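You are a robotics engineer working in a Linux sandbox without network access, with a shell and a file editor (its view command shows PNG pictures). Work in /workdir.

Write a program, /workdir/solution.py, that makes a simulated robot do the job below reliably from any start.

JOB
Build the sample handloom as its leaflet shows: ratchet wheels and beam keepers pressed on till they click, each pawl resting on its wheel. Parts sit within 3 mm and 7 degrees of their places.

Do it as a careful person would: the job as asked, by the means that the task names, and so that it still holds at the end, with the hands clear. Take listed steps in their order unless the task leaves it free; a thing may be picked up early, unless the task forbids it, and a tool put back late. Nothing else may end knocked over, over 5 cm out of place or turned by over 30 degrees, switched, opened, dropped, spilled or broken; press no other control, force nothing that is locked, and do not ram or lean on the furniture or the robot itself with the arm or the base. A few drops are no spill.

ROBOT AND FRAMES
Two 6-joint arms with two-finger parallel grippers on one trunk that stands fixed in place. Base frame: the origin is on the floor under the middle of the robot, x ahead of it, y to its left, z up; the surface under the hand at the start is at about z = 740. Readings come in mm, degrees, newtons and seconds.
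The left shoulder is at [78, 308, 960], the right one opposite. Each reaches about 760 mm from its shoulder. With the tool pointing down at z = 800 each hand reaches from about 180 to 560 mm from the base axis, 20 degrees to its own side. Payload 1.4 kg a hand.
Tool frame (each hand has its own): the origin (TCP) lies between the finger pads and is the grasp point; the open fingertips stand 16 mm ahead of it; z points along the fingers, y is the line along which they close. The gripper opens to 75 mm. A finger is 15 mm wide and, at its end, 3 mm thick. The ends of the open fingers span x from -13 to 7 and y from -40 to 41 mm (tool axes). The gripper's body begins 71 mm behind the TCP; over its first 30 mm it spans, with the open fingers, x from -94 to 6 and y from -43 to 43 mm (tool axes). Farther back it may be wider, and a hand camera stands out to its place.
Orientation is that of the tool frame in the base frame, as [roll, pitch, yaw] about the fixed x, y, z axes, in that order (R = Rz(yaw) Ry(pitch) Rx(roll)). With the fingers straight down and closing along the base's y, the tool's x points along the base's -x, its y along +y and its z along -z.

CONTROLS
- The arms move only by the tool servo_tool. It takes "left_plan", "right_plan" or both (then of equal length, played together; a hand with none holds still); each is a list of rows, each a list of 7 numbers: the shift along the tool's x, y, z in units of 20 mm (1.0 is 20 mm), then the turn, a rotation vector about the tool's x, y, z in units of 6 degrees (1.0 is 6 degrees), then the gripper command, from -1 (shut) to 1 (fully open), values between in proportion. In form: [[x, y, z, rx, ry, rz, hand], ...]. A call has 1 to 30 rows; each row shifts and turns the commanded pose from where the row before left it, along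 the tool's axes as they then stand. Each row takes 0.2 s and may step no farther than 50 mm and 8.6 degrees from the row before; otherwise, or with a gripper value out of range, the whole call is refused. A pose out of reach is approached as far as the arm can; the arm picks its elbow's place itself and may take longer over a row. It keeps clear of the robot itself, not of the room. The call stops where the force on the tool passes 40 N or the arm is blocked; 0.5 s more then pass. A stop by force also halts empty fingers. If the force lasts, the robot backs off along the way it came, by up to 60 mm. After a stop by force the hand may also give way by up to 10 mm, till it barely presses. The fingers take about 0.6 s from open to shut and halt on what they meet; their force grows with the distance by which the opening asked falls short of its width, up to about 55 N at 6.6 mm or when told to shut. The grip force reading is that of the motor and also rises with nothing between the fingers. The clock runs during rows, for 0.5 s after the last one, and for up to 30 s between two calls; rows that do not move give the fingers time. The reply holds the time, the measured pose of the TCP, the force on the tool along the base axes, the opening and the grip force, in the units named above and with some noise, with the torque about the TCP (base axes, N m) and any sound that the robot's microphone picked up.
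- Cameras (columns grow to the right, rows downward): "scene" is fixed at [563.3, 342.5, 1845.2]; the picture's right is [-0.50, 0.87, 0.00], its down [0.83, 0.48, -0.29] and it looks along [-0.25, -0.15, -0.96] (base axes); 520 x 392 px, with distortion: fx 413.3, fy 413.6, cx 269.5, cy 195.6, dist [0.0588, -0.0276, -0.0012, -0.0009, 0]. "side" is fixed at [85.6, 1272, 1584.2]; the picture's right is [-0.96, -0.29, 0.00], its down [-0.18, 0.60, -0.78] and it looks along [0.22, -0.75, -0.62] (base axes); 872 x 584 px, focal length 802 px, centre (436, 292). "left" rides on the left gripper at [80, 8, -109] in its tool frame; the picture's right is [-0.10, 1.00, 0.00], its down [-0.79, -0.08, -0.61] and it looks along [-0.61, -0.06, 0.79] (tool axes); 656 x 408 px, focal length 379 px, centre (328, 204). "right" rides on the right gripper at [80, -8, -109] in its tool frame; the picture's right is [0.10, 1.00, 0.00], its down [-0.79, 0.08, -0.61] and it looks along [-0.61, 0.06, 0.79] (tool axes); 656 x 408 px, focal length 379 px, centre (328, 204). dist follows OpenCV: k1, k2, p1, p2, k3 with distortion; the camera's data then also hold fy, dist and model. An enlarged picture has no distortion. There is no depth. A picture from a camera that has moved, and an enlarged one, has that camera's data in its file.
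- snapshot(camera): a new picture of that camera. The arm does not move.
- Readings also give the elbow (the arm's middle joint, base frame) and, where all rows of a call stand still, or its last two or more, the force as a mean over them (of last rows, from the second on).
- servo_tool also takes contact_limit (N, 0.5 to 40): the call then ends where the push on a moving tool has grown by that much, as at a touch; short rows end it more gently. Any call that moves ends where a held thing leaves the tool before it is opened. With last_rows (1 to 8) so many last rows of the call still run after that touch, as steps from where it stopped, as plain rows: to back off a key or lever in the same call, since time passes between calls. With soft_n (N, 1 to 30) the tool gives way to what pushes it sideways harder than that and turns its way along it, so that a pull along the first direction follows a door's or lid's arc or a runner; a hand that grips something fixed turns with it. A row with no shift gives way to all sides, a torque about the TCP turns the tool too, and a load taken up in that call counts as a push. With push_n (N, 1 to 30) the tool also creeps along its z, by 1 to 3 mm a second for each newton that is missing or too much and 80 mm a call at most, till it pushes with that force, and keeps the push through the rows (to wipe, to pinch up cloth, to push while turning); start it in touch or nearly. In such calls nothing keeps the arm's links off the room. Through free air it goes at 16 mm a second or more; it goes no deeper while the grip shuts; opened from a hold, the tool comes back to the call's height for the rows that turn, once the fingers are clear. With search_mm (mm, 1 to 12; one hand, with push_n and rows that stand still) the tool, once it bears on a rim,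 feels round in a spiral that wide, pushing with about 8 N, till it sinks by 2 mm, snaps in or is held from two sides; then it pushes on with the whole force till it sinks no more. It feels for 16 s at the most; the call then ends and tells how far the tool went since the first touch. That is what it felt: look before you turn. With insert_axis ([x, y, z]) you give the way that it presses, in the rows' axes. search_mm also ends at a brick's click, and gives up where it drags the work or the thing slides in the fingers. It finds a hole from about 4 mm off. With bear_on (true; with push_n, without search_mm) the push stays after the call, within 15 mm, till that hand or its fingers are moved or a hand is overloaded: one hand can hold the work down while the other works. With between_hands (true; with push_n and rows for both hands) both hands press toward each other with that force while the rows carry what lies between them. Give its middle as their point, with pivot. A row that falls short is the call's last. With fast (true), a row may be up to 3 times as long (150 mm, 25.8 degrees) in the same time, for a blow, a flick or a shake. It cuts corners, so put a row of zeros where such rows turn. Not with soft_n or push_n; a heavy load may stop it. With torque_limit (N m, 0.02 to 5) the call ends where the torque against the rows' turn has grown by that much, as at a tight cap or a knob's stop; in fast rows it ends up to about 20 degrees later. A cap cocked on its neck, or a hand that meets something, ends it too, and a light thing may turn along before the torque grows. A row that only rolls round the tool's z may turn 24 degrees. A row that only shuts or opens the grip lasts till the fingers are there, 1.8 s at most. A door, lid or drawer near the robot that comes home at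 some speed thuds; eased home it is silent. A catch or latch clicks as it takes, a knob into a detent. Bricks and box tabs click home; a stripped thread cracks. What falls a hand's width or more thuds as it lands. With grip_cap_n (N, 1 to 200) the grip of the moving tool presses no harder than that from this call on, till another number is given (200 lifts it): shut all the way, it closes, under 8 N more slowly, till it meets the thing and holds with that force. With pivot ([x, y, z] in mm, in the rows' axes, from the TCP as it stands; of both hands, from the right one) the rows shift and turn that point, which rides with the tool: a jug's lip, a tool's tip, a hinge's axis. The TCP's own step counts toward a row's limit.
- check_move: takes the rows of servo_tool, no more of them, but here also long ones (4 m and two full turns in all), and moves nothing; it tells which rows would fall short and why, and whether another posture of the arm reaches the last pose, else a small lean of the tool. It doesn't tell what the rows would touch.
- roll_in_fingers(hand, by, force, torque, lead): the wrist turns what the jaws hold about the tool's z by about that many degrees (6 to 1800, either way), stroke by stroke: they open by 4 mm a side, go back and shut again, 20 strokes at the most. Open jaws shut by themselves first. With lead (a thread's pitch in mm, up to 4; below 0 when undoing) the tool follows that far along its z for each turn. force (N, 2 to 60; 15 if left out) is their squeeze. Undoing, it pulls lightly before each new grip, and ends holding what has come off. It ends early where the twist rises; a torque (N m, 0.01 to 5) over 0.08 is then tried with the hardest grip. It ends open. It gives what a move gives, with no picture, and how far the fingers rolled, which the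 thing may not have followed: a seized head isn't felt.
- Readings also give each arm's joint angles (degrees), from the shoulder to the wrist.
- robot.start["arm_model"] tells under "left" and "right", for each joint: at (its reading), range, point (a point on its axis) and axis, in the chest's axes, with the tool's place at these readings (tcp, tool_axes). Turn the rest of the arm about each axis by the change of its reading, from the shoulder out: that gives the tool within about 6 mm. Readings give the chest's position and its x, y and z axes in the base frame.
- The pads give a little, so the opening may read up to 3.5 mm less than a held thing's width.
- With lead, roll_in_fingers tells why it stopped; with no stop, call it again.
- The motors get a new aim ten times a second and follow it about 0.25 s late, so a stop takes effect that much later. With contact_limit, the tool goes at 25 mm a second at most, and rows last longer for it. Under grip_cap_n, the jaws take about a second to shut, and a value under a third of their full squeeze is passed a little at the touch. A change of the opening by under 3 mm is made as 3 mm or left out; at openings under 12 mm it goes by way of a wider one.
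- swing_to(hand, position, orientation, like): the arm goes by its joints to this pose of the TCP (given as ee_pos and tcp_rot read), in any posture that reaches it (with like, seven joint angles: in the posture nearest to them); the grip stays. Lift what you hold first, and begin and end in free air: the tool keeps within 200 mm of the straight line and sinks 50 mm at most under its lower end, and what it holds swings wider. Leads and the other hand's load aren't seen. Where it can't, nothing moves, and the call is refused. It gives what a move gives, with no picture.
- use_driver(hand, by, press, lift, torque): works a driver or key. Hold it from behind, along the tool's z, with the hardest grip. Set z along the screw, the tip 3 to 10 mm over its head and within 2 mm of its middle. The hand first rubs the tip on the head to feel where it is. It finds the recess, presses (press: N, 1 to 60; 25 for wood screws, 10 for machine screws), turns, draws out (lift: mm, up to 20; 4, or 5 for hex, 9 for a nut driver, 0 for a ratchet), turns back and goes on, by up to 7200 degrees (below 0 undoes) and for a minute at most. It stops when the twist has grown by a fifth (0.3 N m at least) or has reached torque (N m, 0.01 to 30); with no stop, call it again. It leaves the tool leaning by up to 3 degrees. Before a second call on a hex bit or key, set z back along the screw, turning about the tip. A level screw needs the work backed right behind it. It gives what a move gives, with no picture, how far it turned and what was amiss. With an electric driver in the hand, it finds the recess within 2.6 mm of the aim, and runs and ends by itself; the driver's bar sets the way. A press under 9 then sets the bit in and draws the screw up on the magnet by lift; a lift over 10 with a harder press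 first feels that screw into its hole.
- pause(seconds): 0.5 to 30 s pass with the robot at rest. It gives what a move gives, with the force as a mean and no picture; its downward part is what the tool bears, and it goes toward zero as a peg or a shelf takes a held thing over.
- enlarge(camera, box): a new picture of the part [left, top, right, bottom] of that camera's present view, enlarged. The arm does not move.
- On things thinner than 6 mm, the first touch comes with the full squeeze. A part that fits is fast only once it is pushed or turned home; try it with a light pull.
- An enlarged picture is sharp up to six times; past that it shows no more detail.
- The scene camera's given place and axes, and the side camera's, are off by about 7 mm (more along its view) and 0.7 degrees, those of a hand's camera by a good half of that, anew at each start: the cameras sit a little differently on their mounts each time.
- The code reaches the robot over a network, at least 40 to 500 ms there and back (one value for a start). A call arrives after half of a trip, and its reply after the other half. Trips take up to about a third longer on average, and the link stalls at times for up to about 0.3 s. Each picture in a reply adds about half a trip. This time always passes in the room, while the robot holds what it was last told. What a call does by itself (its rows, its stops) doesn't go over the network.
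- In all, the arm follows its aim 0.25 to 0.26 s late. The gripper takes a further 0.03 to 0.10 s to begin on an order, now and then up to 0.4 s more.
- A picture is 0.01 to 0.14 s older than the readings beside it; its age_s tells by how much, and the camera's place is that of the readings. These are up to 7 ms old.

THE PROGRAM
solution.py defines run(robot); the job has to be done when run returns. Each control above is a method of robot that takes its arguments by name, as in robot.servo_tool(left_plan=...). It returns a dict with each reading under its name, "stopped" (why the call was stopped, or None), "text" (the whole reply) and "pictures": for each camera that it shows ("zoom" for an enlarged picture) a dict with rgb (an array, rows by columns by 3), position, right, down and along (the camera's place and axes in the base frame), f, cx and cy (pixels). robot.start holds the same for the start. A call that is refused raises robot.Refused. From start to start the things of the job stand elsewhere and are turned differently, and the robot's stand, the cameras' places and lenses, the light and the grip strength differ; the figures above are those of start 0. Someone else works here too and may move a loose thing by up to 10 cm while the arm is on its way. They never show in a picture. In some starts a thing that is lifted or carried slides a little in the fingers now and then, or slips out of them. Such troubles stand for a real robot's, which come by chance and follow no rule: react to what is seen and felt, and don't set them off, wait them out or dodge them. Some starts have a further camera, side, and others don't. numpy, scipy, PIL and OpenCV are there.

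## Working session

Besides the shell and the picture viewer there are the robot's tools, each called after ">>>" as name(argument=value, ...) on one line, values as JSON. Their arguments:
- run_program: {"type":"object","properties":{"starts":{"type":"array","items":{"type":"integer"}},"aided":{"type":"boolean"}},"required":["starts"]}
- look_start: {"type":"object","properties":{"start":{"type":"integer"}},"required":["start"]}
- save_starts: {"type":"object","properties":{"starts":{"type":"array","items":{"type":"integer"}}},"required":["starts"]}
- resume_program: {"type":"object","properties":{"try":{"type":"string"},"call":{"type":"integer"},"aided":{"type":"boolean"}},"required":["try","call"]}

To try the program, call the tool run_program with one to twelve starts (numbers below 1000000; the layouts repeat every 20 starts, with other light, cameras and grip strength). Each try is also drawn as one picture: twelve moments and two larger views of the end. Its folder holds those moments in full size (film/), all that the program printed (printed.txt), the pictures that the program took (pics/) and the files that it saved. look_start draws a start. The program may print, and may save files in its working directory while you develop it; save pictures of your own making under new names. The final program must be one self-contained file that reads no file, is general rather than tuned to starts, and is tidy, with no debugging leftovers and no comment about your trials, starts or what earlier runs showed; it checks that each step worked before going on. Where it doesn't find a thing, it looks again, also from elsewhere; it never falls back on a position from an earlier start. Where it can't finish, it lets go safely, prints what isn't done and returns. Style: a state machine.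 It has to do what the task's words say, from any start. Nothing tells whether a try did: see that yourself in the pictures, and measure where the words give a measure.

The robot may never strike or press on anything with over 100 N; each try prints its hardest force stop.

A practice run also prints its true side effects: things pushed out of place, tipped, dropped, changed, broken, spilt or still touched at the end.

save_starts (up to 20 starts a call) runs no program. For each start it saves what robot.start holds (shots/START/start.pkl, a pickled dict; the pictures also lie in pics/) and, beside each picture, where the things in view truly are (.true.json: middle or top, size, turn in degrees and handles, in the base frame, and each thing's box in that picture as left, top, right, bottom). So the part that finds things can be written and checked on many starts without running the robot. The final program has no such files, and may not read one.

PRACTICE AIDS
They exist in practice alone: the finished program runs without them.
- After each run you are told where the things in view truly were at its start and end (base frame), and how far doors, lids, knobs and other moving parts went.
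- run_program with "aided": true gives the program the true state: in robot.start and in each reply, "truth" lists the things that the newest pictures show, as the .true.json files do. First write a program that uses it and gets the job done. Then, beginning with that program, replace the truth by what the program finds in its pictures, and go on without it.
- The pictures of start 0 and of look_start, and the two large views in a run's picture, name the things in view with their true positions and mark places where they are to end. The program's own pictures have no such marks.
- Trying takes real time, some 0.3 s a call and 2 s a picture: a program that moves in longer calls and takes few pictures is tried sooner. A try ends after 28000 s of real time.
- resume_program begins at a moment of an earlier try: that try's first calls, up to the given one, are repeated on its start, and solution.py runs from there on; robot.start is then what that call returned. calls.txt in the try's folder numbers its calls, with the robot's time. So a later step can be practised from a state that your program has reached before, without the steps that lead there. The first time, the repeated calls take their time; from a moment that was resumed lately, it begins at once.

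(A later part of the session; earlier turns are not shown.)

```bash
cd /workdir && cat src/f_loom.py
```

```text
# ---------------------------------------------------------------- the loom

class Fitting:
    """How a kind of part goes home, along way in the base's frame.

    With entry mm to go it can first touch something, with rim mm it lands on the rim of its guide, with caught
    mm the guide holds it all round, and for the last short mm there is no room for the fingers. nose is the point
    of the part that leads. Along each of the two directions across the way, it lands leaning by slant degrees and
    aside mm from its middle."""

    def __init__(self, entry, rim, caught, nose, slant, aside, way=-Z, short=0.0, clicks=False):
        self.entry, self.rim, self.caught, self.way, self.short, self.clicks = entry, rim, caught, way, short, clicks
        self.nose, self.slant, self.aside = (np.array(v, float) for v in (nose, slant, aside))


FITTINGS = {
    'side': Fitting(17, 16, 8, ORIGIN, (1, 6), (3, 3.5)),
    'post': Fitting(16, 14.5, 10, ORIGIN, (4, 4), (3, 2.5)),
    'rail': Fitting(37, 18, 14, (0, 0, 18), (6, 0), (3, 0)),
    'beam': Fitting(43, 24, 24, ORIGIN, (0, 0), (0, 0)),
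    'wheel': Fitting(19, 17, 13, (0, 0, 0), (0, 10), (0, 2.5), Y, 7, True),
    'keeper': Fitting(18, 17, 13, (0, 0, -17), (6, 0), (3, 0), clicks=True),
    'pawl': Fitting(18, 16, 12, ORIGIN, (0, 10), (0, 2.5), Y, 7),
    'heddle': Fitting(79, 77, 69, ORIGIN, (6, 2), (3, 2)),
    'shuttle': Fitting(9, 8, 5, (0, 0, -5), (5, 0), (3, 0)),
}


class Place:
    """Where a part belongs, in the base's frame."""

    def __init__(self, kind, T):
        self.kind, self.T, self.fitting = kind, T, FITTINGS[kind.split()[-1]]
        self.part, self.done = None, False


def leaflet_steps():
    upright = spun(X, 90)
    return [
        [Place('plain side', flat(0, 85, -14)), Place('pinned side', flat(0, -85, -14))],
        [Place('post', flat(0, 64, -14, 180)), Place('post', flat(0, -64, -14))]
        + mirrored(lambda s: Place('rail', flat(s * 128, 0, 30, 90))),
        [Place('cloth beam', flat(-85, 0, 40.6, 90)), Place('warp beam', flat(85, 0, 40.6, 90))],
        mirrored(lambda s: Place('wheel', pose((s * 85, -100, 40.6)) @ upright))
        + [Place('keeper', flat(s * 85, t * 85, 66)) for t in (-1, 1) for s in (-1, 1)],
        mirrored(lambda s: Place('pawl', flat(s * 42, -100, 74, 90 - 90 * s) @ upright))
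        + [Place('heddle', flat(0, 0, 20.5, 90)), Place('shuttle', flat(-35, 0, 88, 90))]]


class Hold:
    """A family of grips: the fingertips at one of the tips, closing along across, and pointing along towards
    after a lean about across. They open by gap a side, and only a hold that fits is used to put a part in."""

    def __init__(self, tips, across, towards, width, leans=range(-60, 61, 10), gap=7.0, fits=True, cost=0.0):
        self.width, self.gap, self.fits = width, gap, fits
        self.tools, self.costs = [], []
        for (rank, tip), lean, y in itertools.product(enumerate(tips), leans, (across, -across)):
            z = turn(across, lean) @ towards
            self.tools.append(pose(tip - TIP[2] * z, np.column_stack([np.cross(y, z), y, z])))
            self.costs.append(cost + 0.3 * rank + (lean / 70) ** 2)


class Kind:
    """The grips of a kind of part as tool poses in its frame, and the turns that leave it as it was."""

    def __init__(self, name, holds, alike):
        self.shape, self.alike = SHAPES[name], np.array(alike)
        rows = [(T, cost, h.width, h.gap, h.fits) for h in holds for T, cost in zip(h.tools, h.costs)]
        tools, costs, widths, gaps, fits = (np.array(column) for column in zip(*rows))
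        alone = Obstacles([Thing(name, self.shape, pose())])
        free = alone.room(hand_pieces(tools, widths + 2 * gaps)) > 1.5
        self.tools = (self.alike[:, None] @ tools[free]).reshape(-1, 4, 4)
        self.costs, self.widths, self.gaps, self.fits = (np.tile(a[free], len(alike)) for a in (costs, widths, gaps, fits))
        self.openings = self.widths + 2 * self.gaps


@functools.cache
def kind_of(name):
    same, half_turn = [pose()], [pose(), spun(Z, 180)]
    if name.endswith('side'):
        return Kind(name, [Hold([(0, 0, 77), (12, 0, 77), (-12, 0, 77)], Y, -Z, 12)], same)
    if name.endswith('beam'):
        tips = [(x, 0, -7) for x in (0, 20, -20, 40, -40)]
        return Kind(name, [Hold(tips, Y, -Z, 34 if name == 'cloth beam' else 40, range(-60, 61, 15), gap=5.0)],
                    [spun(X, a) for a in range(0, 360, 20)])
    if name == 'rail':
        return Kind(name, [Hold([(x, 0, 24) for x in (0, 25, -25)], Y, -Z, 10)], half_turn)
    if name == 'post':
        return Kind(name, [Hold([(0, 0, 88), (0, 0, 96)], X, -Z, 24),
                           Hold([(0, 0, 40)], X, -Z, 24, (-90, -70, 70, 90), fits=False)], same)
    if name == 'heddle':
        return Kind(name, [Hold([(x, 0, 72) for x in (0, 25, -25)], Y, -Z, 10)], half_turn)
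    if name == 'shuttle':
        return Kind(name, [Hold([(x, 0, -4) for x in (0, 20, -20, 40, -40)], Y, -Z, 27, gap=5.0)],
                    half_turn + [T @ spun(X, 180) for T in half_turn])
    if name == 'keeper':
        wide = range(-90, 91, 15)
        return Kind(name, [Hold([(0, 0, 2.5), (0, 0, 5), (8, 0, 4), (11, 0, 4)], Y, -Z, 15, wide, gap=5.0),
                           Hold([(0, 0, 2.5), (0, 0, 5), (0, 3, 6), (0, -3, 6)], X, -Z, 30, wide, gap=4.0, cost=0.3),
                           Hold([(0, y, -10) for y in (3, -3)], X, -Z, 12, (-120, -90, 90, 120), gap=5.0, fits=False)], half_turn)
    if name == 'wheel':
        return Kind(name, [Hold([(0, 0, -4)], Y, -Z, 44, (-40, -20, 0, 20, 40), gap=5.0, fits=False),
                           Hold([(10, 0, 0)], Z, -X, 14, (0,), gap=4.0)],
                    [spun(Z, a) @ spun(X, b) for a in np.arange(0, 360, 22.5) for b in (0, 180)])
    return Kind(name, [Hold([(0, 0, -2.5)], Y, -Z, 18, (-40, -20, 0, 20, 40), gap=5.0, fits=False),
                       Hold([(44, 0, -2.5)], Y, -Z, 11, (-40, -20, 0, 20, 40), gap=5.0, fits=False, cost=0.5),
                       Hold([(26, -4, 0)], Z, -Y, 10, range(-45, 46, 15), gap=4.0)], [pose(), spun(X, 180)])


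def rests_of(name):
    """The poses in which a part can lie on the level z = 0; in the first it is safe to put it down."""
    ups = {'post': (Z, X, -X, Y, -Y), 'keeper': (Z, -Z, (0, 1, 0.09), (0.88, 0, 0.47)), 'rail': (Z, Y), 'heddle': (Z, Y),
           'plain side': (Z, Y, -Y), 'pinned side': (Z, -Y, (0, 0.97, 0.23)), 'pawl': (Z, (-0.08, 1, 0))}.get(name, [Z])
    turned = [Rotation.align_vectors([Z], [unit(up)])[0].as_matrix() for up in ups]
    return [pose(-(SHAPES[name].corners @ R[2]).min() * Z, R) for R in turned]


class Leg:
    """One hand's share in moving a part: its grip, the part's pose at the end, and what happens there."""

    PLACE, PASS, PUT_DOWN = 'place', 'pass', 'put down'

    def __init__(self, arm, tool, width, gap, fits, end=None, ending=None):
        self.arm, self.tool, self.width, self.gap, self.fits = arm, tool, width, gap, fits
        self.opening, self.end, self.ending = width + 2 * gap, end, ending

    def until(self, end, ending):
        return Leg(self.arm, self.tool, self.width, self.gap, self.fits, end, ending)


class Planner:
    """Finds the legs that take a part to its place: directly, from hand to hand, or by way of a put-down."""

    BACK, LIFT, STAND_OFF = 45.0, 45.0, 20.0
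    PASSING, RESTING = 5.0, 7.0

    def __init__(self, arms, things, part, place, base):
        self.arms, self.part, self.kind = arms, part, kind_of(part.name)
        self.things = [t for t in things if t is not part]
        way, short = base[:3, :3] @ place.fitting.way, place.fitting.short
        self.goals = base @ place.T @ self.kind.alike
        self.short, self.out = -way * short, -way * (place.fitting.entry + self.STAND_OFF - short)
        fits, count = self.kind.fits, len(self.kind.tools)
        self.last_costs = {arm: np.full(count, np.inf) for arm in arms}
        self.last_ends = {arm: np.zeros((count, 4, 4)) for arm in arms}
        for arm in arms:
            self.last_costs[arm][fits], self.last_ends[arm][fits] = self.placing(
                arm, self.kind.tools[fits], self.kind.openings[fits])

    def ease(self, arm, tools, openings, away, most=150):
        """What it costs to work at each of some tool poses, to come along the fingers and to leave by away."""
        qs = [arm.joints(T) for T in (tools, tools @ pose(-self.BACK * Z), shifted(tools, away))]
        cost = sum(strain(q) for q in qs) / 3 + 2.5 * (1 + tools[:, 2, 2])
        rows = np.argsort(cost)[:min(most, np.isfinite(cost).sum())]
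        eased = np.full(len(cost), np.inf)
        if len(rows):
            room = Mover(arm, self.things, np.tile(openings[rows], 3)).room(np.vstack([q[rows] for q in qs]), 8.0)
            eased[rows] = cost[rows] + cramped(room.reshape(3, -1).min(0))
        return eased

    def picking(self, arm, T, costs=0.0):
        """For each grip, the cost of picking the part up from the pose T, on top of the given costs."""
        costs, kind = costs + self.kind.costs, self.kind
        ks = np.isfinite(costs)
        costs[ks] += self.ease(arm, T @ kind.tools[ks], kind.openings[ks], self.LIFT * Z, 300)
        return costs

    def placing(self, arm, tools, openings):
        """For each of some grips: the cost of putting the part in with it, and the part's pose then."""
        every = (shifted(self.goals, self.short) @ tools[:, None]).reshape(-1, 4, 4)
        _, first, back = np.unique((every.reshape(-1, 16) @ np.sqrt(np.arange(16))).round(4), True, True)
        cost = self.ease(arm, every[first], np.repeat(openings, len(self.goals))[first], self.out)
        cost = cost[back].reshape(len(tools), -1)
        return cost.min(1), self.goals[cost.argmin(1)]

    def leg(self, arm, k):
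        kind = self.kind
        return Leg(arm, kind.tools[k], kind.widths[k], kind.gaps[k], kind.fits[k], self.last_ends[arm][k], Leg.PLACE)

    def plan(self, held=None):
        """The cost and the legs, beginning with the leg held if the part is in a hand already."""
        if held:
            cost, end = self.placing(held.arm, held.tool[None], np.array([held.opening]))
            firsts, plans = [(0.0, held)], [(cost[0] if held.fits else np.inf, [held.until(end[0], Leg.PLACE)])]
        else:
            firsts, plans = [], []
            for arm in self.arms:
                costs = self.picking(arm, self.part.T)
                firsts += [(costs[k], self.leg(arm, k)) for k in np.argsort(costs)[:25] if np.isfinite(costs[k])]
                costs = costs + self.last_costs[arm]
                plans.append((costs.min(), [self.leg(arm, costs.argmin())]))
        for planning in (self.passing, self.resting):
            plans += planning(firsts, min(cost for cost, _ in plans))
        cost, legs = min(plans, key=lambda plan: plan[0])
        return cost, legs if np.isfinite(cost) else []

    def passing(self, firsts, limit):
        pairs, plans = [], []
        for cost, leg in firsts:
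            taker = next(a for a in self.arms if a is not leg.arm)
            costs = cost + self.PASSING + self.kind.costs + self.last_costs[taker]
            ks = np.argsort(costs)[:min(200, (costs < limit).sum())]
            if len(ks):
                costs = costs[ks] + cramped(self.between_hands(leg, ks) - 1)
                pairs += [(costs[i], leg, self.leg(taker, ks[i])) for i in np.argsort(costs)[:5]]
        for cost, giving, taking in sorted(pairs, key=lambda pair: pair[0])[:40]:
            if cost + 0.5 < limit:
                effort, end = self.meeting(giving, taking)
                plans.append((cost + effort, [giving.until(end, Leg.PASS), taking]))
                limit = min(limit, cost + effort)
        return plans

    def between_hands(self, leg, ks):
        """The room between the hand of a leg and hands with the grips ks, either of them open."""
        kind, rooms = self.kind, []
        for mine, theirs in ((leg.width, kind.openings), (leg.opening, kind.widths)):
            hand = [Thing('hand', shape, T[0]) for shape, T in hand_pieces(leg.tool[None], mine)]
            rooms.append(Obstacles(hand).room(hand_pieces(kind.tools[ks], theirs[ks]), 8.0))
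        return np.minimum(*rooms)

    def meeting(self, giving, taking):
        """The cost of the best pose at which to pass the part on, and that pose."""
        poses = meeting_poses()
        qs = [[leg.arm.joints(poses @ leg.tool @ pose(-back * Z)) for back in (0, self.BACK)] for leg in (giving, taking)]
        cost = sum(strain(q) + (q[:, 3:] ** 2).sum(1) / 12000 for pair in qs for q in pair) / 2
        for k in np.argsort(cost)[:min(8, np.isfinite(cost).sum())]:
            giver, taker = giving.arm.body(qs[0][0][k], giving.opening), taking.arm.pieces(qs[1][0][k], taking.opening)
            rooms = [Obstacles(giver).room(taker[4:]), Obstacles(giver[4:]).room(taker[:4]),
                     Mover(giving.arm, self.things, giving.opening, self.part, inv(giving.tool)).room([qs[0][0][k]]),
                     Mover(taking.arm, self.things, taking.opening).room([qs[1][0][k]])]
            if min(rooms) > 12:
                return cost[k], poses[k]
        return np.inf, None

    def spots(self, count=500):
        """Poses in which the part can be left on a tray or on the base."""
        rng, shape, rest = np.random.default_rng(0), self.kind.shape, rests_of(self.part.name)[0]
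        floors = [t.T @ pose(rng.uniform(t.shape.low, t.shape.high) * (1, 1, 0) + FLOORS[t.name] * Z)
                  for t in self.things if t.name in FLOORS for _ in range(count)]
        spots = np.array([T @ spun(Z, rng.uniform(0, 360)) @ rest @ self.kind.alike[rng.integers(len(self.kind.alike))]
                          for T in floors])
        spots = spots[Obstacles(self.things).room([(shape, shifted(spots, 8 * Z))], 8.0) > 7.5]
        under = apply(spots, shape.corners[np.argsort(shape.corners[:, 0])[::1 + len(shape.corners) // 16]])
        under[:, :, 2] = under[:, :, 2].min(1, keepdims=True) - 3
        borne = [t.shape.depth(apply(inv(t.T), under.reshape(-1, 3))) < 0 for t in self.things if t.name in FLOORS]
        return spots[np.any(borne, 0).reshape(len(spots), -1).all(1)]

    def resting(self, firsts, limit):
        if not firsts or limit < self.RESTING + 2:
            return []
        spots, plans = self.spots(), []

        def rough(arm, tools, costs):
            at = (spots[:, None] @ tools).reshape(-1, 4, 4)
            return (strain(arm.joints(at)) + 2.5 * (1 + at[:, 2, 2])).reshape(len(spots), -1).T + costs[:, None]
        lasts = {arm: np.argsort(costs + self.kind.costs)[:60] for arm, costs in self.last_costs.items()}
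        putting = np.vstack([rough(leg.arm, leg.tool[None], np.array([cost])) for cost, leg in firsts])
        taking = np.vstack([rough(arm, self.kind.tools[ks], self.last_costs[arm][ks]) for arm, ks in lasts.items()])
        total = putting.min(0) + taking.min(0)
        for k in np.argsort(total)[:min(10, np.isfinite(total).sum())]:
            options = [firsts[i] for i in np.argsort(putting[:, k])[:3]]
            costs = [cost + self.ease(leg.arm, (spots[k] @ leg.tool)[None], np.array([leg.opening]), self.LIFT * Z)[0]
                     for cost, leg in options]
            cost = min(costs) + min(self.picking(arm, spots[k], self.last_costs[arm]).min() for arm in self.arms)
            plans.append((cost + self.RESTING, [options[np.argmin(costs)][1].until(spots[k], Leg.PUT_DOWN)]))
        return plans


def cramped(room):
    """What it costs to work with so little room."""
    return np.where(room > 0.8, 4 / np.maximum(room, 0.8) - 0.5, np.inf)


@functools.cache
def meeting_poses(count=5000):
    poses = np.tile(np.eye(4), (count, 1, 1))
    poses[:, :3, :3] = Rotation.random(count, 0).as_matrix()
    poses[:, :3, 3] = np.random.default_rng(0).uniform((330, -90, 930), (470, 90, 1020), (count, 3))
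    return poses
```

```bash
cd /workdir && cat src/g_world.py src/c_vision.py
```

```text
# ---------------------------------------------------------------- what is where

class World:
    """The arms and the things as far as they are known, and the ways of looking at them."""

    def __init__(self, robot):
        self.robot = robot
        self.arms = [Arm(robot, name) for name in ('left', 'right')]
        self.trunk = Thing('trunk', TRUNK, pose())
        self.things = [Thing('table', SHAPES['table'], flat(0, 0, TABLE)), self.trunk, Thing('shoulders', SHOULDERS, pose())]
        self.overhead = camera_pose(robot.start['pictures']['scene'])
        self.built = []

    def named(self, name):
        return [t for t in self.things if t.name == name]

    @property
    def base(self):
        return self.named('base')[0]

    @property
    def holders(self):
        return [t for t in self.things if t.name in FLOORS]

    def riders(self, holder):
        return [holder] + [t for t in self.things if t.holder is holder]

    def other(self, arm):
        return next(a for a in self.arms if a is not arm)

    def bodies(self):
        return [t for arm in self.arms for t in arm.body()]

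    def mover(self, arm, opening=None):
        things = self.things + self.other(arm).body()
        return Mover(arm, things, max(arm.opening, arm.asked) if opening is None else opening, arm.load, arm.grip)

    def travel(self, arm, q):
        arm.play(self.mover(arm).rows(arm.aim, q))
        if apart(arm.tool, arm.aimed)[0] > 12:
            arm.aim = arm.q

    def reach(self, arm, tool):
        """Takes the tool from anywhere to a pose in free air."""
        arm.local = np.eye(4)
        q = arm.joints(tool)
        if not np.isfinite(strain(q)):
            raise Setback('out of reach')
        self.travel(arm, q)

    def park(self, arm):
        arm.local = np.eye(4)
        if np.abs(arm.aim - arm.parked).max() > 1:
            self.travel(arm, arm.parked)

    def zoomed(self, camera, T, point=None, size=None):
        """A view from a camera at T: all of it, or the part that is size mm high round a point."""
        whole = View(self.robot.start['pictures'][camera], T)
        middle, extent = whole.size / 2, whole.size
        if point is not None:
            middle, depth = whole.project(point)
            extent = whole.size * np.clip(size * whole.f / depth / whole.size[1], 1 / 6, 1)
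        corner = np.clip(middle - extent / 2, 0, whole.size - extent)
        reply = self.robot.enlarge(camera=camera, box=np.r_[corner, corner + extent].round().astype(int).tolist())
        return View(reply['pictures']['zoom'], T)

    def sliding(self, holder, shift, degrees):
        return Freedom(self.riders(holder), apply(holder.T, holder.shape.middle), (shift, shift, 0), (0, 0, degrees))

    def find_big(self, view, name, yaws):
        """Looks all over the table for a tray, the base or the leaflet, and takes it in with what it holds."""
        group = [(SHAPES[name], pose())] + [(SHAPES[kind], T) for kind, T in PACKING.get(name, [])]
        known, level, options = self.things + self.bodies(), TABLE - SHAPES[name].low[2], []
        found = [T for _, T in hunt(view, group, known, (520, 250, level), (350, 750), 8, yaws, 24)]
        taken = [apply(t.T, t.shape.middle)[:2] for t in self.holders]
        for T in [T for T in found if all(np.linalg.norm(apply(T, group[0][0].middle)[:2] - p) > 200 for p in taken)][:4]:
            T = hunt(view, group, known, T[:3, 3], (60, 60), 4, heading(T) + np.arange(-8, 9, 2), 1)[0][1]
            holder = Thing(name, SHAPES[name], T)
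            things = [holder] + [Thing(kind, SHAPES[kind], T @ local, holder) for kind, local in PACKING.get(name, [])]
            fit = Fit([view], things, known + things,
                      [Freedom(things, T[:3, 3], (8, 8, 0), (0, 0, 2)), Freedom(things, T[:3, 3], (0, 0, 6), (0.6, 0.6, 0))], 24)
            lying = flat(*holder.T[:2, 3], level, heading(holder.T)) @ inv(holder.T)
            for thing in things:
                thing.T = lying @ thing.T
            if fit.support[holder] > 0.4:
                options.append((fit.score, things))
        if not options:
            raise Setback(f'the {name} is not to be seen')
        self.things += max(options, key=lambda option: option[0])[1]

    def survey(self):
        """Finds the big things in the picture from above, and that camera's true pose with them."""
        del self.things[3:]
        whole = self.zoomed('scene', self.overhead)
        for name, yaws in (('fittings tray', range(0, 360, 8)), ('base', range(0, 180, 8)),
                           ('frame tray', range(0, 360, 8)), ('leaflet', range(-48, 49, 8))):
            self.find_big(whole, name, yaws)
        views = [whole] + [self.zoomed('scene', self.overhead, apply(t.T, t.shape.middle), 380) for t in self.holders]
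        big, middle = self.holders + self.named('leaflet'), self.base.T[:3, 3]
        freedoms = [Freedom(views + self.things[3:], middle, (12, 12, 0), (0, 0, 0.7)),
                    Freedom(views, middle, (0, 0, 10), (0.7, 0.7, 0))]
        Fit(views, big + [self.trunk], self.things + self.bodies(), freedoms + [self.sliding(t, 4, 1) for t in big], 64)
        self.overhead = whole.T

    def vantage(self, arm, point, bearing, slope, distance):
        """The tool pose from which the hand's camera sees a point past the fingers; bearing is from the arm's foot."""
        x, y = point[:2] - arm.nominal[:2, 3]
        R = turn(Z, math.degrees(math.atan2(y, x)) + bearing) @ turn(Y, slope - 69) @ DOWN
        return pose(point - R @ (distance * turn(Y, -21) @ Z + arm.mount[:3, 3]), R)

    def calibrate(self, arm):
        """Finds where the camera sits on the hand by the fingers, and the arm's errors by the things."""
        tray = self.named('frame tray' if arm.side > 0 else 'fittings tray')[0]
        near, far = apply(tray.T, tray.shape.middle), self.base.T[:3, 3]
        shots = [(0.5, 0, 55), (0.0, 0, 75), (0.2, 75, 65), (0.2, -75, 65), (1.0, 0, 50), (0.4, 45, 45), (0.4, -45, 45),
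                 (0.0, 0, 40)]
        fingers, nominal, pictures = arm.body()[:3], arm.mount, []
        for thing in fingers:
            thing.T = inv(arm.tool) @ thing.T
        for share, bearing, slope in shots:
            qs = arm.joints(np.array([self.vantage(arm, near + share * (far - near), bearing, slope, d) for d in (400, 450, 500)]))
            qs = qs[np.isfinite(strain(qs))]
            lower = arm.joints(shifted(arm.links(qs)[3], (20, 0, -45)))
            qs = qs[self.mover(arm).room(np.where(np.isfinite(lower), lower, qs)) > 15] if len(qs) else qs
            if len(qs):
                self.travel(arm, qs[0])
                pictures.append(self.robot.snapshot(camera=arm.name)['pictures'][arm.name])
                views = [View(p, nominal) for p in pictures]
                Fit(views, fingers[:2], fingers, [Freedom(views, nominal[:3, 3], (1.9, 1.9, 4), 0.25, nominal[:3, :3])], 16)
                arm.mount = views[0].T
                view = View(pictures[-1], arm.tool @ arm.mount)
                riding = self.riding(arm, view)
                seen = self.holders + [t for t in self.things if t.name.endswith(('side', 'beam'))]
                fit = Fit([view], seen, self.things + riding.members[1:] + self.other(arm).body(), [riding], 100, 150)
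                if fit.share(seen) > 0.5:
                    arm.learn(view.T, riding.basis @ fit.spread @ riding.basis.T)
        if len(arm.sightings) < 3:
            raise Setback(f'the {arm.name} camera does not show the things')

    @staticmethod
    def riding(arm, view):
        """The freedom of a hand's camera, with all that rides with it."""
        freedom = Freedom([view] + arm.body()[:3] + ([arm.load] if arm.load else []), arm.tool[:3, 3], 1, 1)
        freedom.basis = arm.camera_doubt()
        return freedom

    def look(self, arm, parts=(), freedoms=(), starts=12):
        """Fits the trays, the loom, the hand's load and some more parts to a picture from the hand."""
        view = View(self.robot.snapshot(camera=arm.name)['pictures'][arm.name], arm.tool @ arm.mount)
        riding, tool = self.riding(arm, view), arm.tool
        freedoms = [riding, *freedoms] + [self.sliding(t, 1.5, 0.4) for t in self.holders]
        parts = list(dict.fromkeys([*parts, *self.holders, *self.built]))
        if arm.load:
            slipped = untwist(arm.grip @ inv(arm.flush), np.zeros(3)) * (1, 0, 1, 0, 1, 0)
            arm.load.T = tool @ twist(slipped, np.zeros(3)) @ arm.flush
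            freedoms.append(Freedom([arm.load], tool[:3, 3], (1.5, 0.4, 1.5), (0.5, 3, 0.5), tool[:3, :3]))
            parts.append(arm.load)
        fit = Fit([view], parts, self.things + riding.members[1:4] + self.other(arm).body(), freedoms, starts, 160)
        arm.local = view.T @ inv(arm.camera(arm.q, arm.errors))
        if arm.load:
            arm.grip = inv(arm.tool) @ arm.load.T
        return fit
# ---------------------------------------------------------------- seeing

class Thing:
    """A shape with a pose in the base frame; holder is the tray or base that it rests on."""

    def __init__(self, name, shape, T, holder=None):
        self.name, self.shape, self.T, self.holder = name, shape, T, holder


class View:
    """A picture with the pose T of its camera (x right, y down, z ahead)."""

    def __init__(self, picture, T):
        self.T, self.f = T, picture['f']
        self.centre = np.array([picture['cx'], picture['cy']]) - 0.5
        self.rgb = cv2.GaussianBlur(picture['rgb'].astype(np.float32), (0, 0), 0.7)
        self.size = np.array(self.rgb.shape[1::-1])

    @property
    def eye(self):
        return self.T[:3, 3]

    def project(self, points):
        local = (np.asarray(points, float) - self.eye) @ self.T[:3, :3]
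        return self.centre + self.f * local[..., :2] / np.maximum(local[..., 2:], 1.0), local[..., 2]

    def rays(self, pixels):
        flat_part = (np.asarray(pixels, float) - self.centre) / self.f
        return np.concatenate([flat_part, np.ones_like(flat_part[..., :1])], -1) @ self.T[:3, :3].T

    def on_level(self, pixels, z):
        rays = self.rays(pixels)
        return self.eye + rays * (z - self.eye[2]) / rays[..., 2:]

    def shows(self, pixels, border=3):
        return ((pixels > border) & (pixels < self.size - 1 - border)).all(-1)

    def sample(self, pixels):
        return cv2.remap(self.rgb, pixels.astype(np.float32), None, cv2.INTER_LINEAR,
                         borderMode=cv2.BORDER_REPLICATE)


def cast(eye, rays, things, grow=lambda thing: 0.0):
    """For each ray: where it first meets one of the things, and the colour there."""
    nearest, colours = np.full(len(rays), np.inf), np.zeros(len(rays), int)
    ways = unit(rays)
    for thing in things:
        R = thing.T[:3, :3]
        local_eye = (eye - thing.T[:3, 3]) @ R
        to_middle = R @ (thing.shape.middle - local_eye)
        near = np.flatnonzero(to_middle @ to_middle - (ways @ to_middle) ** 2 < (thing.shape.reach + 3) ** 2)
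        if len(near):
            at, solid = thing.shape.hit(local_eye, rays[near] @ R, grow(thing))
            closer = (at < nearest[near]) & (at > 0)
            nearest[near[closer]] = at[closer]
            colours[near[closer]] = np.array([s.colour for s in thing.shape.solids])[solid[closer]]
    return nearest, colours


def chroma(rgb):
    """Hue and saturation as two numbers that shadows hardly change."""
    logs = np.log(rgb + 6.0)
    return logs[..., 1:] - logs[..., :1]


def likeness(rgb, colour):
    """From 0 to 1: how well rgb fits a colour of the palette."""
    model = PALETTE[colour]
    off = chroma(rgb) - model[..., :2]
    first = (off * model[..., 2:4]).sum(-1)
    second = (off * model[..., 4:6]).sum(-1)
    return np.exp(-0.5 * (first ** 2 + second ** 2))


class Freedom:
    """An uncertain motion of some things and views; each column of basis is one sigma of it."""

    def __init__(self, members, pivot, shift, tilt, axes=np.eye(3)):
        self.members, self.pivot = list(members), np.array(pivot, float)
        sigmas = np.r_[np.broadcast_to(shift, 3), np.radians(np.broadcast_to(tilt, 3))]
        self.basis = (np.kron(np.eye(2), axes) * sigmas)[:, sigmas > 0]

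    def move(self, amounts):
        motion = twist(self.basis @ amounts, self.pivot)
        for member in self.members:
            member.T = motion @ member.T

    def speeds(self, points):
        """How each point moves with each column: points by 3 by columns."""
        arms = (points - self.pivot)[:, None, :]
        return (self.basis[:3].T + np.cross(self.basis[3:].T, arms)).transpose(0, 2, 1)


class Marks:
    """Points on the edges of one thing that a view shows, and the edges found across them."""

    PEAKS = 6

    def __init__(self, view, thing, scene, most):
        self.view, self.thing, self.scene = view, thing, scene
        points, tangents = thing.shape.outline(apply(inv(thing.T), view.eye))
        points, tangents = apply(thing.T, points), tangents @ thing.T[:3, :3].T
        pixels, depth = view.project(points)
        ahead = view.project(points + 0.1 * tangents)[0] - pixels
        pace = np.linalg.norm(ahead, axis=1) * 10 * thing.shape.spacing
        keep = np.flatnonzero((depth > 40) & view.shows(pixels) & (pace > 0.25 * thing.shape.spacing * view.f / depth))
        keep = keep[(keep * 0.618034) % 1 < pace[keep] / 4]
        keep = keep[(keep * 0.414214) % 1 < 3 * most / max(len(keep), 1)]
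        first = cast(view.eye, points[keep] - view.eye, scene, lambda t: -0.1 if t is thing else t.shape.fringe)[0]
        keep = keep[first > 1 - 1.0 / depth[keep]]
        keep = keep[(keep * 0.732051) % 1 < most / max(len(keep), 1)]
        self.points, self.pixels, self.depth = points[keep], pixels[keep], depth[keep]
        self.tangent = unit(ahead[keep]) if len(keep) else ahead[keep]
        self.normal = self.tangent[:, ::-1] * [-1, 1]
        self.noise = np.hypot(0.6, 0.2 * view.f / self.depth)

    def pull(self):
        """Pixels across the edge for each mm that a point moves."""
        back = -(self.normal * (self.pixels - self.view.centre)).sum(1, keepdims=True)
        return np.hstack([self.normal * self.view.f, back]) / self.depth[:, None] @ self.view.T[:3, :3].T

    def slopes(self, freedoms):
        pull, columns = self.pull(), []
        for freedom in freedoms:
            sign = (self.thing in freedom.members) - (self.view in freedom.members)
            columns.append(sign * np.einsum('ni,nik->nk', pull, freedom.speeds(self.points)))
        return np.hstack(columns)

    def search(self, reach):
        """Finds the likeliest edges up to reach pixels to either side of each point."""
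        view, reach = self.view, int(reach) + 4
        steps = np.arange(-reach, reach + 1)
        line = self.pixels[:, None] + steps[:, None] * self.normal[:, None]
        rgb = sum(view.sample(line + k * self.tangent[:, None]) for k in (-3, -1, 1, 3)) / 4
        change = np.linalg.norm(rgb[:, 2:] - rgb[:, :-2], axis=2)
        strength = (change / (rgb[:, 1:-1].mean(2) + 30))[:, 2:-2]
        left, middle, right = change[:, 1:-3], change[:, 2:-2], change[:, 3:-1]
        weight = strength ** 2 / (strength ** 2 + 0.07 ** 2) * (0.7 + 0.3 * np.minimum(strength / 0.4, 1))
        weight *= (middle > left) & (middle >= right) & view.shows(line[:, 3:-3])
        self.sides = [cast(view.eye, view.rays(self.pixels + k * self.normal), self.scene)[1] for k in (-2.5, 2.5)]
        for colours, beside in zip(self.sides, (rgb[:, :-6], rgb[:, 6:])):
            weight *= 0.12 + 0.88 * likeness(beside, colours[:, None])
        offset = steps[3:-3] + 0.5 * (left - right) / np.minimum(left - 2 * middle + right, -1e-3)
        best = np.argsort(-weight * (1.3 - np.abs(steps[3:-3]) / reach), axis=1)[:, :self.PEAKS]
        self.offsets, self.weights = (np.take_along_axis(a, best, 1) for a in (offset, weight))


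class Fit:
    """Moves the freedoms till the things' edges lie on the edges in the views.

    scene holds everything that may hide an edge; support tells afterwards, for each thing, the share
    of its edge points that found an edge, and count how many of them were in view."""

    ALIKE = 5.0

    def __init__(self, views, things, scene, freedoms, starts=48, most=260):
        self.freedoms = freedoms
        self.cuts = np.cumsum([0] + [f.basis.shape[1] for f in freedoms])
        self.amounts, self.spread = np.zeros(self.cuts[-1]), np.eye(self.cuts[-1])
        self.support, self.count, self.score = dict.fromkeys(things, 0.0), dict.fromkeys(things, 0), 0.0
        for scale, tries in ((1.0, starts), (0.25, starts // 4), (0.0, 0)):
            self.marks = [m for m in (Marks(v, t, scene, most) for v in views for t in things) if len(m.points)]
            if self.marks:
                self.settle(scale, tries + 1)

    def settle(self, scale, tries):
        slopes = [m.slopes(self.freedoms) for m in self.marks]
        for marks, J in zip(self.marks, slopes):
            doubt = np.percentile(np.linalg.norm(J, axis=1), 85)
            marks.search(np.clip(3 * scale * doubt + 4 * marks.noise.mean(), 5, 110))
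        J = np.vstack(slopes)
        offsets, weights, noise = (np.concatenate([getattr(m, a) for m in self.marks]).astype(np.float32)
                                   for a in ('offsets', 'weights', 'noise'))
        doubt = scale * np.linalg.norm(J, axis=1)

        def match(steps, width):
            miss = offsets - (steps @ J.T).astype(np.float32)[:, :, None]
            near = weights * np.exp(-0.5 * np.minimum((miss / width[:, None].astype(np.float32)) ** 2, 50))
            total = near.sum(2)
            merit = np.log1p(near.max(2) / 0.15).sum(1) / self.ALIKE - 0.5 * ((self.amounts + steps) ** 2).sum(1)
            return (near * miss).sum(2) / (total + 1e-9), total / (total + 0.15), merit

        steps = np.random.default_rng(0).normal(size=(8 * tries, J.shape[1])) * scale
        steps = steps[np.argsort(-match(steps, noise + 0.3 * doubt)[2])[:tries]]
        steps[0] = 0
        for stage, share in enumerate((0.35, 0.25, 0.18, 0.12, 0.08, 0.05, 0.03, 0.015, 0, 0, 0)):
            width = 1.3 * noise + share * doubt
            miss, trust, merit = match(steps, width)
            if stage in (4, 7):
                best = np.argsort(-merit)[:max(1, len(steps) // 2)]
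                steps, miss, trust = steps[best], miss[best], trust[best]
            weighted = (trust / (self.ALIKE * (0.7 * width) ** 2))[:, None, :] * J.T
            firm = weighted @ J + np.eye(J.shape[1])
            steps = steps + np.linalg.solve(firm, weighted @ miss[:, :, None] - (self.amounts + steps)[:, :, None])[..., 0]
        miss, trust, merit = match(steps, 1.3 * noise)
        best = merit.argmax()
        self.amounts, self.spread, self.score = self.amounts + steps[best], np.linalg.inv(firm[best]), merit[best]
        for freedom, amounts in zip(self.freedoms, np.split(steps[best], self.cuts[1:-1])):
            freedom.move(amounts)
        cuts = np.cumsum([len(m.points) for m in self.marks])[:-1]
        for marks, misses, trusts in zip(self.marks, np.split(miss[best], cuts), np.split(trust[best], cuts)):
            marks.miss, marks.trust = misses, trusts
        for thing in self.support:
            found = np.concatenate([m.trust > 0.55 for m in self.marks if m.thing is thing] + [[]])
            self.support[thing], self.count[thing] = found.sum() / max(len(found), 1), len(found)

    def share(self, things):
        """The support of some things together."""
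        return sum(self.support[t] * self.count[t] for t in things) / max(sum(self.count[t] for t in things), 1)

    def doubt(self, thing, other, point):
        """Covariance of where a point of thing lies against other."""
        speeds = np.hstack([((thing in f.members) - (other in f.members)) * f.speeds(np.array([point]))[0]
                            for f in self.freedoms])
        return speeds @ self.spread @ speeds.T




def stencil(group, T, eye, level, cell, half):
    """The colours of a group of shapes at the pose T, as the eye sees them against a level, round T."""
    labels = np.zeros((2 * half + 1, 2 * half + 1), np.uint8)
    solids = [(apply(T @ local, s.corners), s.colour) for shape, local in group for s in shape.solids]
    for corners, colour in sorted(solids, key=lambda s: s[0][:, 2].max()):
        cells = ((eye + (corners - eye) * (level - eye[2]) / (corners[:, 2:] - eye[2]) - T[:3, 3])[:, :2] / cell + half)
        cv2.fillConvexPoly(labels, cv2.convexHull((cells * 8).astype(np.int32)), int(colour), shift=3)
    return labels


def hunt(view, group, screens, centre, span, cell, yaws, count):
    """Scores and poses of the likeliest places, by its colours, of a group of shapes that stands level.

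    It is sought up to span from centre in x and y, wherever the screens don't hide the view."""
    corners = np.vstack([apply(local, shape.corners) for shape, local in group])
    half = int(1.25 * np.linalg.norm(corners, axis=1).max() / cell) + 4
    level = centre[2] + corners[:, 2].mean()
    steps = [cell * np.arange(-n, n + 1) for n in (np.array(span) / cell).astype(int) + half]
    points = np.stack(np.broadcast_arrays(centre[0] + steps[0], centre[1] + steps[1][:, None], level), -1)
    pixels, depth = view.project(points)
    seen = view.shows(pixels) & (depth > 40)
    seen[seen] = cast(view.eye, points[seen] - view.eye, screens, lambda t: max(t.shape.fringe, 0))[0] > 1
    rgb = view.sample(pixels)
    colours = {s.colour for shape, _ in group for s in shape.solids} - {ANY, METAL}
    light = np.log((rgb.mean(2) + 5) / (np.median(rgb.mean(2)[seen]) + 5)) if seen.any() else 0.0
    votes = {c: likeness(rgb, c) * (np.clip(4 * SHADES[c] * light - 0.6, 0, 1) if c in SHADES else 1) for c in colours}
    votes = {c: ((vote - 0.4) * seen).astype(np.float32) for c, vote in votes.items()}
    found = []
    for yaw in yaws:
        labels = stencil(group, flat(*centre, yaw), view.eye, level, cell, half)
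        rim = cv2.dilate(labels, np.ones((3, 3), np.uint8), iterations=3) * (labels == 0)
        score, total = 0.0, 0.0
        for colour in colours:
            for sign, cells in ((1, labels == colour), (-2, rim == colour)):
                if cells.any():
                    kernel = cells.astype(np.float32) * np.float32(sign / math.sqrt(cells.sum()))
                    score, total = score + cv2.matchTemplate(votes[colour], kernel, cv2.TM_CCORR), total + np.abs(kernel).sum()
        peaks = np.argwhere(score >= cv2.dilate(score, np.ones((7, 7), np.uint8)))
        for i, j in peaks[np.argsort(-score[tuple(peaks.T)])[:count]]:
            found.append((2 * score[i, j] / total, flat(*points[i + half, j + half, :2], centre[2], yaw)))
    best = []
    for score, T in sorted(found, key=lambda f: -f[0]):
        if len(best) < count and all(apart(T, other)[0] > 6 * cell or apart(T, other)[1] > 40 for _, other in best):
            best.append((score, T))
    return best
```

```bash
cd /workdir && cat dev/debug.py dev/mk.py dev/envd.py dev/lg.sh dev/ins.sh dev/fv.py dev/x1.py dev/plan1.py; ls runs; ls runs/017_start3 | head -30
```

```text
# ================================================================ DEV ONLY
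import pickle, io, os, time, builtins, traceback, base64, zlib
np.set_printoptions(precision=1, suppress=True, linewidth=200)
_SH = dict(SHAPES); _SH.update(F0=FINGERS[0], F1=FINGERS[1], PALM=PALM, HAND=HAND, L0=LINKS[0], L1=LINKS[1], L2=LINKS[2], TRUNK=TRUNK, SHO=SHOULDERS)
_ID = {id(v): k for k, v in _SH.items()}
class D: n = 0; robot = None; t0 = time.time(); k = 0; builder = None; clock = 0; live = False; pic = 0
def log(*a):
    if not D.live: return builtins.print(*a)
    with open('log.txt', 'a') as f: builtins.print(D.n, *a, file=f)
class _P(pickle.Pickler):
    def persistent_id(s, o):
        if id(o) in _ID: return 'S' + _ID[id(o)]
        if isinstance(o, Spy): return 'robot'
        if isinstance(o, type) and globals().get(o.__name__) is o: return 'C' + o.__name__
class _U(pickle.Unpickler):
    def persistent_load(s, k): return D.robot if k == 'robot' else _SH[k[1:]] if k[0] == 'S' else globals()[k[1:]]
def dumps(o):
    b = io.BytesIO(); _P(b, 2).dump(o); return zlib.compress(b.getvalue())
def loads(b): return _U(io.BytesIO(zlib.decompress(b))).load()
def _slim(r): return {k: v for k, v in r.items() if k not in ('pictures', 'arm_model', 'truth')}
class Spy:
    def __init__(s, r): s.r = r; s.start = r.start; s.Refused = r.Refused; s.truth = r.start.get('truth')
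    def __getattr__(s, name):
        f = getattr(s.r, name)
        def call(**kw):
            D.n += 1
            r = f(**kw)
            if r.get('truth'): s.truth = r['truth']
            if r.get('pictures'): D.pic = D.n; open('piclist.txt', 'a').write('%d\n' % D.n)
            D.clock = r.get('clock', D.clock)
            t = r.get('text', '')
            if r.get('stopped'): log('   STOPPED', r['stopped'])
            odd = [l for l in t.split('\n') if not l.startswith(('left_', 'right_', 'chest', 'left j', 'right j', 'clock'))]
            if odd and name == 'servo_tool': log('   TEXT', odd, {k: v for k, v in r.items() if not k.startswith(('left', 'right', 'chest', 'clock', 'text', 'pictures', 'truth'))})
            with open('calls.pk', 'ab') as o: pickle.dump((D.n, name, kw, _slim(r)), o)
            return r
        return call
_read = Arm.read
def _read2(s, r): _read(s, _slim(r))
Arm.read = _read2
def overlay(fit, view, gamma=.7):
    im = np.ascontiguousarray((255 * (view.rgb[:, :, ::-1] / 255) ** gamma).astype(np.uint8))
    for m in fit.marks:
        if m.view is view:
            for p, t in zip(m.pixels, m.trust): cv2.circle(im, tuple(int(round(c * 16)) for c in p), 14, (0, 255, 0) if t > .55 else (0, 0, 255), -1, cv2.LINE_AA, 4)
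    return im
_fit = Fit.__init__
def _fit2(s, views, things, scene, freedoms, *a, **k):
    before = {t: t.T for t in list(things) + list(views)}; t0 = time.time()
    _fit(s, views, things, scene, freedoms, *a, **k)
    def mv(t):
        p = apply(before[t], t.shape.middle) if isinstance(t, Thing) else before[t][:3, 3]
        d = untwist(t.T @ inv(before[t]), p); return '%s %.1f' % (d[:3], np.degrees(np.linalg.norm(d[3:])))
    D.k += 1
    log('   fit', D.k, 'sc %.0f' % s.score, 'cam', mv(views[0]), '|', ' | '.join('%s %.2f/%d %s' % (t.name, s.support[t], s.count[t], mv(t) if i < 2 or any(f.members == [t] for f in freedoms) else '') for i, t in enumerate([t for t in things if s.count[t] or any(f.members == [t] for f in freedoms)])), '%.1fs' % (time.time() - t0))
    if D.live:
        for i, v in enumerate(views[-1:]): cv2.imwrite('f%04d_%d.jpg' % (D.k, D.pic), overlay(s, v), [1, 80])
    D.fit = s
Fit.__init__ = _fit2
_play = Arm.play
def _play2(s, qs, **k):
    ok = _play(s, qs, **k)
    if D.live:
        with open('joints.pk', 'ab') as o: pickle.dump((D.n, s.name, np.array(qs), s.q, s.force, k), o)
    return ok
Arm.play = _play2
_look = World.look
def _look2(s, *a, **k):
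    if D.live: open('look%04d.pk' % (D.n + 1), 'wb').write(dumps((s, a, k)))
    return _look(s, *a, **k)
World.look = _look2
def _wrap(name):
    f = getattr(Builder, name)
    def state(s, *a, **k):
        if D.live:
            open('state%04d_%s.pk' % (D.n, name), 'wb').write(dumps((s, name, D.n, D.k)))
            log('==', name, getattr(getattr(s, 'place', None), 'kind', ''), 'clock %.0f real %.0f' % (D.clock, time.time() - D.t0))
            if STOP and STOP(s, name): raise KeyboardInterrupt
        try: return f(s, *a, **k)
        except Setback as e: log('   SETBACK', e); raise
    state.__name__ = name
    setattr(Builder, name, state)
import re as _re, inspect as _in
for _n in STATES: _wrap(_n)
def run(robot):
    D.robot = Spy(robot); D.live = True; D.t0 = time.time()
    try:
        if RESUME:
            b, name, D.n, D.k = loads(base64.b64decode(RESUME))
            D.robot.start = dict(robot.start, pictures={c: dict(p, rgb=np.zeros(p['rgb'], np.uint8)) for c, p in CAMS.items()})
        else:
            b, name = Builder(D.robot), 'rise'
        D.builder = b
        if EXPERIMENT: EXPERIMENT(b, name)
        else: b.run(getattr(b, name))
    except KeyboardInterrupt: log('stopped on purpose')
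    except Exception: log(traceback.format_exc()); builtins.print(traceback.format_exc()[-100:])
    log('END clock %.0f real %.0f' % (D.clock, time.time() - D.t0))
def true_of(name,near):
    ts=[t for t in (D.robot.truth or []) if name in t['name']]
    return min(ts,key=lambda t:np.linalg.norm(np.array(t['centre'])-near)) if ts else None
def show(I,tag='',truth=False):
    a=I.arm; R=inv(I.frame)@a.tool@a.grip@inv(I.world.base.T@I.seat)@I.frame; t=''
    if truth:
        a.robot.snapshot(camera=a.name); t=true_of(a.load.name.split()[-1],a.load.T[:3,3]); t=t and (t['centre'],t['foot_top_z'],t['yaw'],t['tilt'])
    log(tag,'at',I.where(),'tilt',np.degrees(rotvec(R)),'aim',I.where(a.aimed),'F',a.force@I.frame[:3,:3],t)
def extra(a): return [l for l in a.reply['text'].split('\n') if not l.startswith(('left_','right_','chest','left j','right j'))]

def _trace(name):
    f = getattr(Insertion, name)
    def g(s, *a, **k):
        r = f(s, *a, **k)
        if name == 'lead': show(s, '      ')
        else: show(s, '    %s %s -> %s' % (name, s.signs if name == 'hover' else '', r))
        return r
    setattr(Insertion, name, g)
for _n in ('lead', 'hover', 'land', 'sweep', 'sink'): _trace(_n)
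# mk.py [final] [resume=RUN:CALL] [stop=expr] [exp=file]
import sys,glob,re,base64,json,os,cv2
a=dict((x.split('=',1)+[1])[:2] for x in sys.argv[1:])
src='\n\n'.join(open(f).read().strip('\n')+'\n' for f in sorted(glob.glob('/workdir/src/*.py')))
if 'final' not in a:
    b=src[src.index('class Builder'):]
    states=sorted(set(re.findall(r'self\.(\w+)\b(?!\(|\.|\[)',' '.join(re.findall(r'return .*',b))))&set(re.findall(r'def (\w+)\(self\)',b))|{'rise'})
    head='\nSTATES=%r\nSTOP=%s\nEXPERIMENT=None\nRESUME=None\n'%(states,'lambda s,name:'+a['stop'] if 'stop' in a else None)
    if 'resume' in a:
        run,call=a['resume'].split(':'); d=glob.glob('/workdir/runs/%s*'%run)[0]
        f=sorted(glob.glob(d+'/state%04d_*.pk'%int(call.split('_')[0])),key=os.path.getmtime); f=[x for x in f if '_' not in call or x.endswith(call.split('_',1)[1]+'.pk')][0]
        start=d.split('start')[-1]; cams={}
        for c in('scene','left','right'):
            g=[x for x in sorted(glob.glob('/workdir/runs/*_start%s/pics/000_%s.json'%(start,c)))][0]
            j=json.load(open(g)); j['rgb']=cv2.imread(g[:-4]+'png').shape; cams[c]=j
        head+='RESUME=%r\nCAMS=%r\n'%(base64.b64encode(open(f,'rb').read()),cams); print('resume',os.path.basename(d),os.path.basename(f))
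    src+=head+open('/workdir/dev/debug.py').read()
    if 'exp' in a: src+='\n'+open(a['exp']).read()
compile(src,'s','exec'); open(a.get('out','/workdir/solution.py'),'w').write(src); print(len(src.split('\n')),'lines')
exec(open('/workdir/dev/env.py').read())
STATES=[];STOP=None
exec(compile(open('/workdir/dev/debug.py').read(),'debug','exec'))
def undist(p):
    Km=np.array([[p['f'],0,p['cx']-.5],[0,p.get('fy',p['f']),p['cy']-.5],[0,0,1]])
    q=dict(p); q['rgb']=cv2.undistort(p['rgb'],Km,np.array(p.get('dist',[0]*5)),None,K(p)); return q
def rundir(r): return glob.glob('/workdir/runs/%s*'%r)[0]
class Replay:
    "hands back the recorded pictures from call n on"
    def __init__(s,run,n=0):
        s.d=rundir(run); s.n=n; s.start={'pictures':{c:loadpic(None,s.d+'/pics/000_%s.png'%c) for c in('scene','left','right')}} if os.path.exists(s.d+'/pics/000_scene.png') else None
    def _next(s):
        ns=[int(x) for x in open(s.d+'/piclist.txt')]; fs=sorted([f for f in glob.glob(s.d+'/pics/*.png') if not os.path.basename(f).startswith('000_')],key=lambda f:int(os.path.basename(f).split('_')[0]))
        i=[k for k,n in enumerate(ns) if n>s.n][0]; s.n=ns[i]; f=fs[i]
        return {'pictures':{f.split('_')[-1][:-4]:loadpic(None,f)}}
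    def snapshot(s,**k): return s._next()
    def enlarge(s,**k): return s._next()
def state(run,n):
    D.robot=Replay(run,n); f=sorted(glob.glob(rundir(run)+'/state%04d_*.pk'%n),key=os.path.getmtime)[0]; return loads(open(f,'rb').read())[0]
def relook(run,n):
    D.robot=Replay(run,n-1); return loads(open(rundir(run)+'/look%04d.pk'%n,'rb').read())
def calls(run):
    out=[];f=open(rundir(run)+'/calls.pk','rb')
    try:
        while 1: out.append(pickle.load(f))
    except EOFError: return out
def stream(run,name):
    out=[];f=open(rundir(run)+'/'+name,'rb')
    try:
        while 1: out.append(pickle.load(f))
    except EOFError: return out
#!/bin/bash
# lg.sh RUN FROMCALL [TOCALL] [width]
d=$(ls -d /workdir/runs/$1* | head -1); awk -v a=${2:-0} -v b=${3:-99999} '($1+0>=a && $1+0<=b) || $1!~/^[0-9]+$/' $d/log.txt | cut -c1-${4:-200}
#!/bin/bash
dev/lg.sh $1 $2 $3 170 | grep -E " at \[|== insert|TEXT|STOP|SETB" | sed 's/  */ /g; s/-> None//; s/\[ /[/g; s/ \]/]/g; s/\.\([] ]\)/\1/g' | sed -E 's/^[0-9]+ (land|sweep|sink)( -> [A-Za-z]+)? .*/   ^\1\2/' | tr '\n' '~' | sed 's/ *~   ^/ ^/g' | tr '~' '\n'
# fv.py RUN COLS WIDTH callnumbers... : fit overlays, hand pictures turned upright
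import sys,glob,cv2,numpy as np,os
d=glob.glob('/workdir/runs/%s*'%sys.argv[1])[0]; cols,w=int(sys.argv[2]),int(sys.argv[3]); ims=[]
for n in sys.argv[4:]:
    f=sorted(glob.glob(d+'/f*_%s.jpg'%n))[-1]; im=cv2.imread(f)
    if im.shape[1]==656: im=im[::-1,::-1]
    im=cv2.resize(im,(w,w*im.shape[0]//im.shape[1]),interpolation=cv2.INTER_AREA if w<im.shape[1] else cv2.INTER_CUBIC); cv2.putText(im,n,(3,16),0,.6,(0,255,255),2); ims.append(im)
H=max(i.shape[0] for i in ims); ims=[np.pad(i,((0,H-i.shape[0]),(0,0),(0,0))) for i in ims]
while len(ims)%cols: ims.append(np.zeros_like(ims[0]))
cv2.imwrite('/workdir/v/a.png',np.vstack([np.hstack(ims[i:i+cols]) for i in range(0,len(ims),cols)]))
def EXPERIMENT(b,name):
    I=b.insertion; a=I.arm; f=I.fitting; show(I,'start %s'%I.signs,1); s=I.signs
    f.slant=np.array([.8,6]); p=-s*(3.5,3.5)
    a.settle(I.tool(p,f.entry+6,1)); show(I,'hover')
    z=f.entry+1.5-3.5
    a.slide(I.tool(p,z,1),2); show(I,'land',1)
    for k in range(1,7):
        a.slide(I.tool(p+s*(0,4*k),z,1),2); show(I,'sweep v',k%2==0)
    for k in range(1,6):
        a.slide(I.tool(p+s*(3*k,12),z-2,1),2); show(I,'sweep u',k%2==0)
    for t in(.5,0):
        a.slide(I.tool(s*(6,6),z-5,t),1.5); show(I,'straight',1)
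    for left in(0,-4,-8):
        a.slide(I.tool((0,0),left,0),2); show(I,'home',1)
    b.world.look(a); show(I,'seen',1)
exec(open('dev/env.py').read())
def world(s):
    R=FakeRobot(s); arms=[Arm(R,n) for n in('left','right')]; W=true_kit(s)
    W+=[Thing('table',SHAPES['table'],flat(0,0,740)),Thing('trunk',TRUNK,pose()),Thing('sh',SHOULDERS,pose()),Thing('leaflet',SHAPES['leaflet'],flat(W[0].T[0,3]+210,W[0].T[1,3],740))]
    return arms,W
if __name__=='__main__':
  for s in map(int,sys.argv[1:]):
    for flip in(0,180):
        arms,W=world(s); base=W[0].T@spun(Z,flip); out=[];t0=time.time(); used=[]
        for step in leaflet_steps():
            for pl in step:
                part=[t for t in W if t.name==pl.kind and t not in used][0]; used.append(part)
                c,legs=Planner(arms,W,part,pl,base).plan()
                out.append('%s %s%.0f'%(pl.kind[:3],''.join(l.arm.name[0].upper()+'_'*(l.ending=='put down') for l in legs),c))
                part.T=base@pl.T
        print(s,'%4d'%heading(base),'|'.join(out),'%.0fs'%(time.time()-t0),flush=True)
002_start1
003_start1
004_start1
005_start0
005_start10
005_start13
005_start4
006_start0
007_start0
008_start0
009_start0
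009_start11
009_start8
010_start10
011_start10
012_start10
013_start10
014_start10
015_start10
016_start10
017_start0
017_start10
017_start3
017_start4
calls.pk
calls.txt
f0001_5.jpg
f0002_5.jpg
f0003_5.jpg
f0004_5.jpg
f0005_5.jpg
f0006_5.jpg
f0007_5.jpg
f0008_5.jpg
f0009_5.jpg
f0010_5.jpg
f0011_5.jpg
f0012_5.jpg
f0013_5.jpg
f0014_5.jpg
f0015_5.jpg
f0016_5.jpg
f0017_8.jpg
f0018_10.jpg
f0019_10.jpg
f0020_12.jpg
f0021_12.jpg
f0022_14.jpg
f0023_14.jpg
f0024_16.jpg
f0025_16.jpg
f0026_18.jpg
f0027_18.jpg
f0028_20.jpg
```

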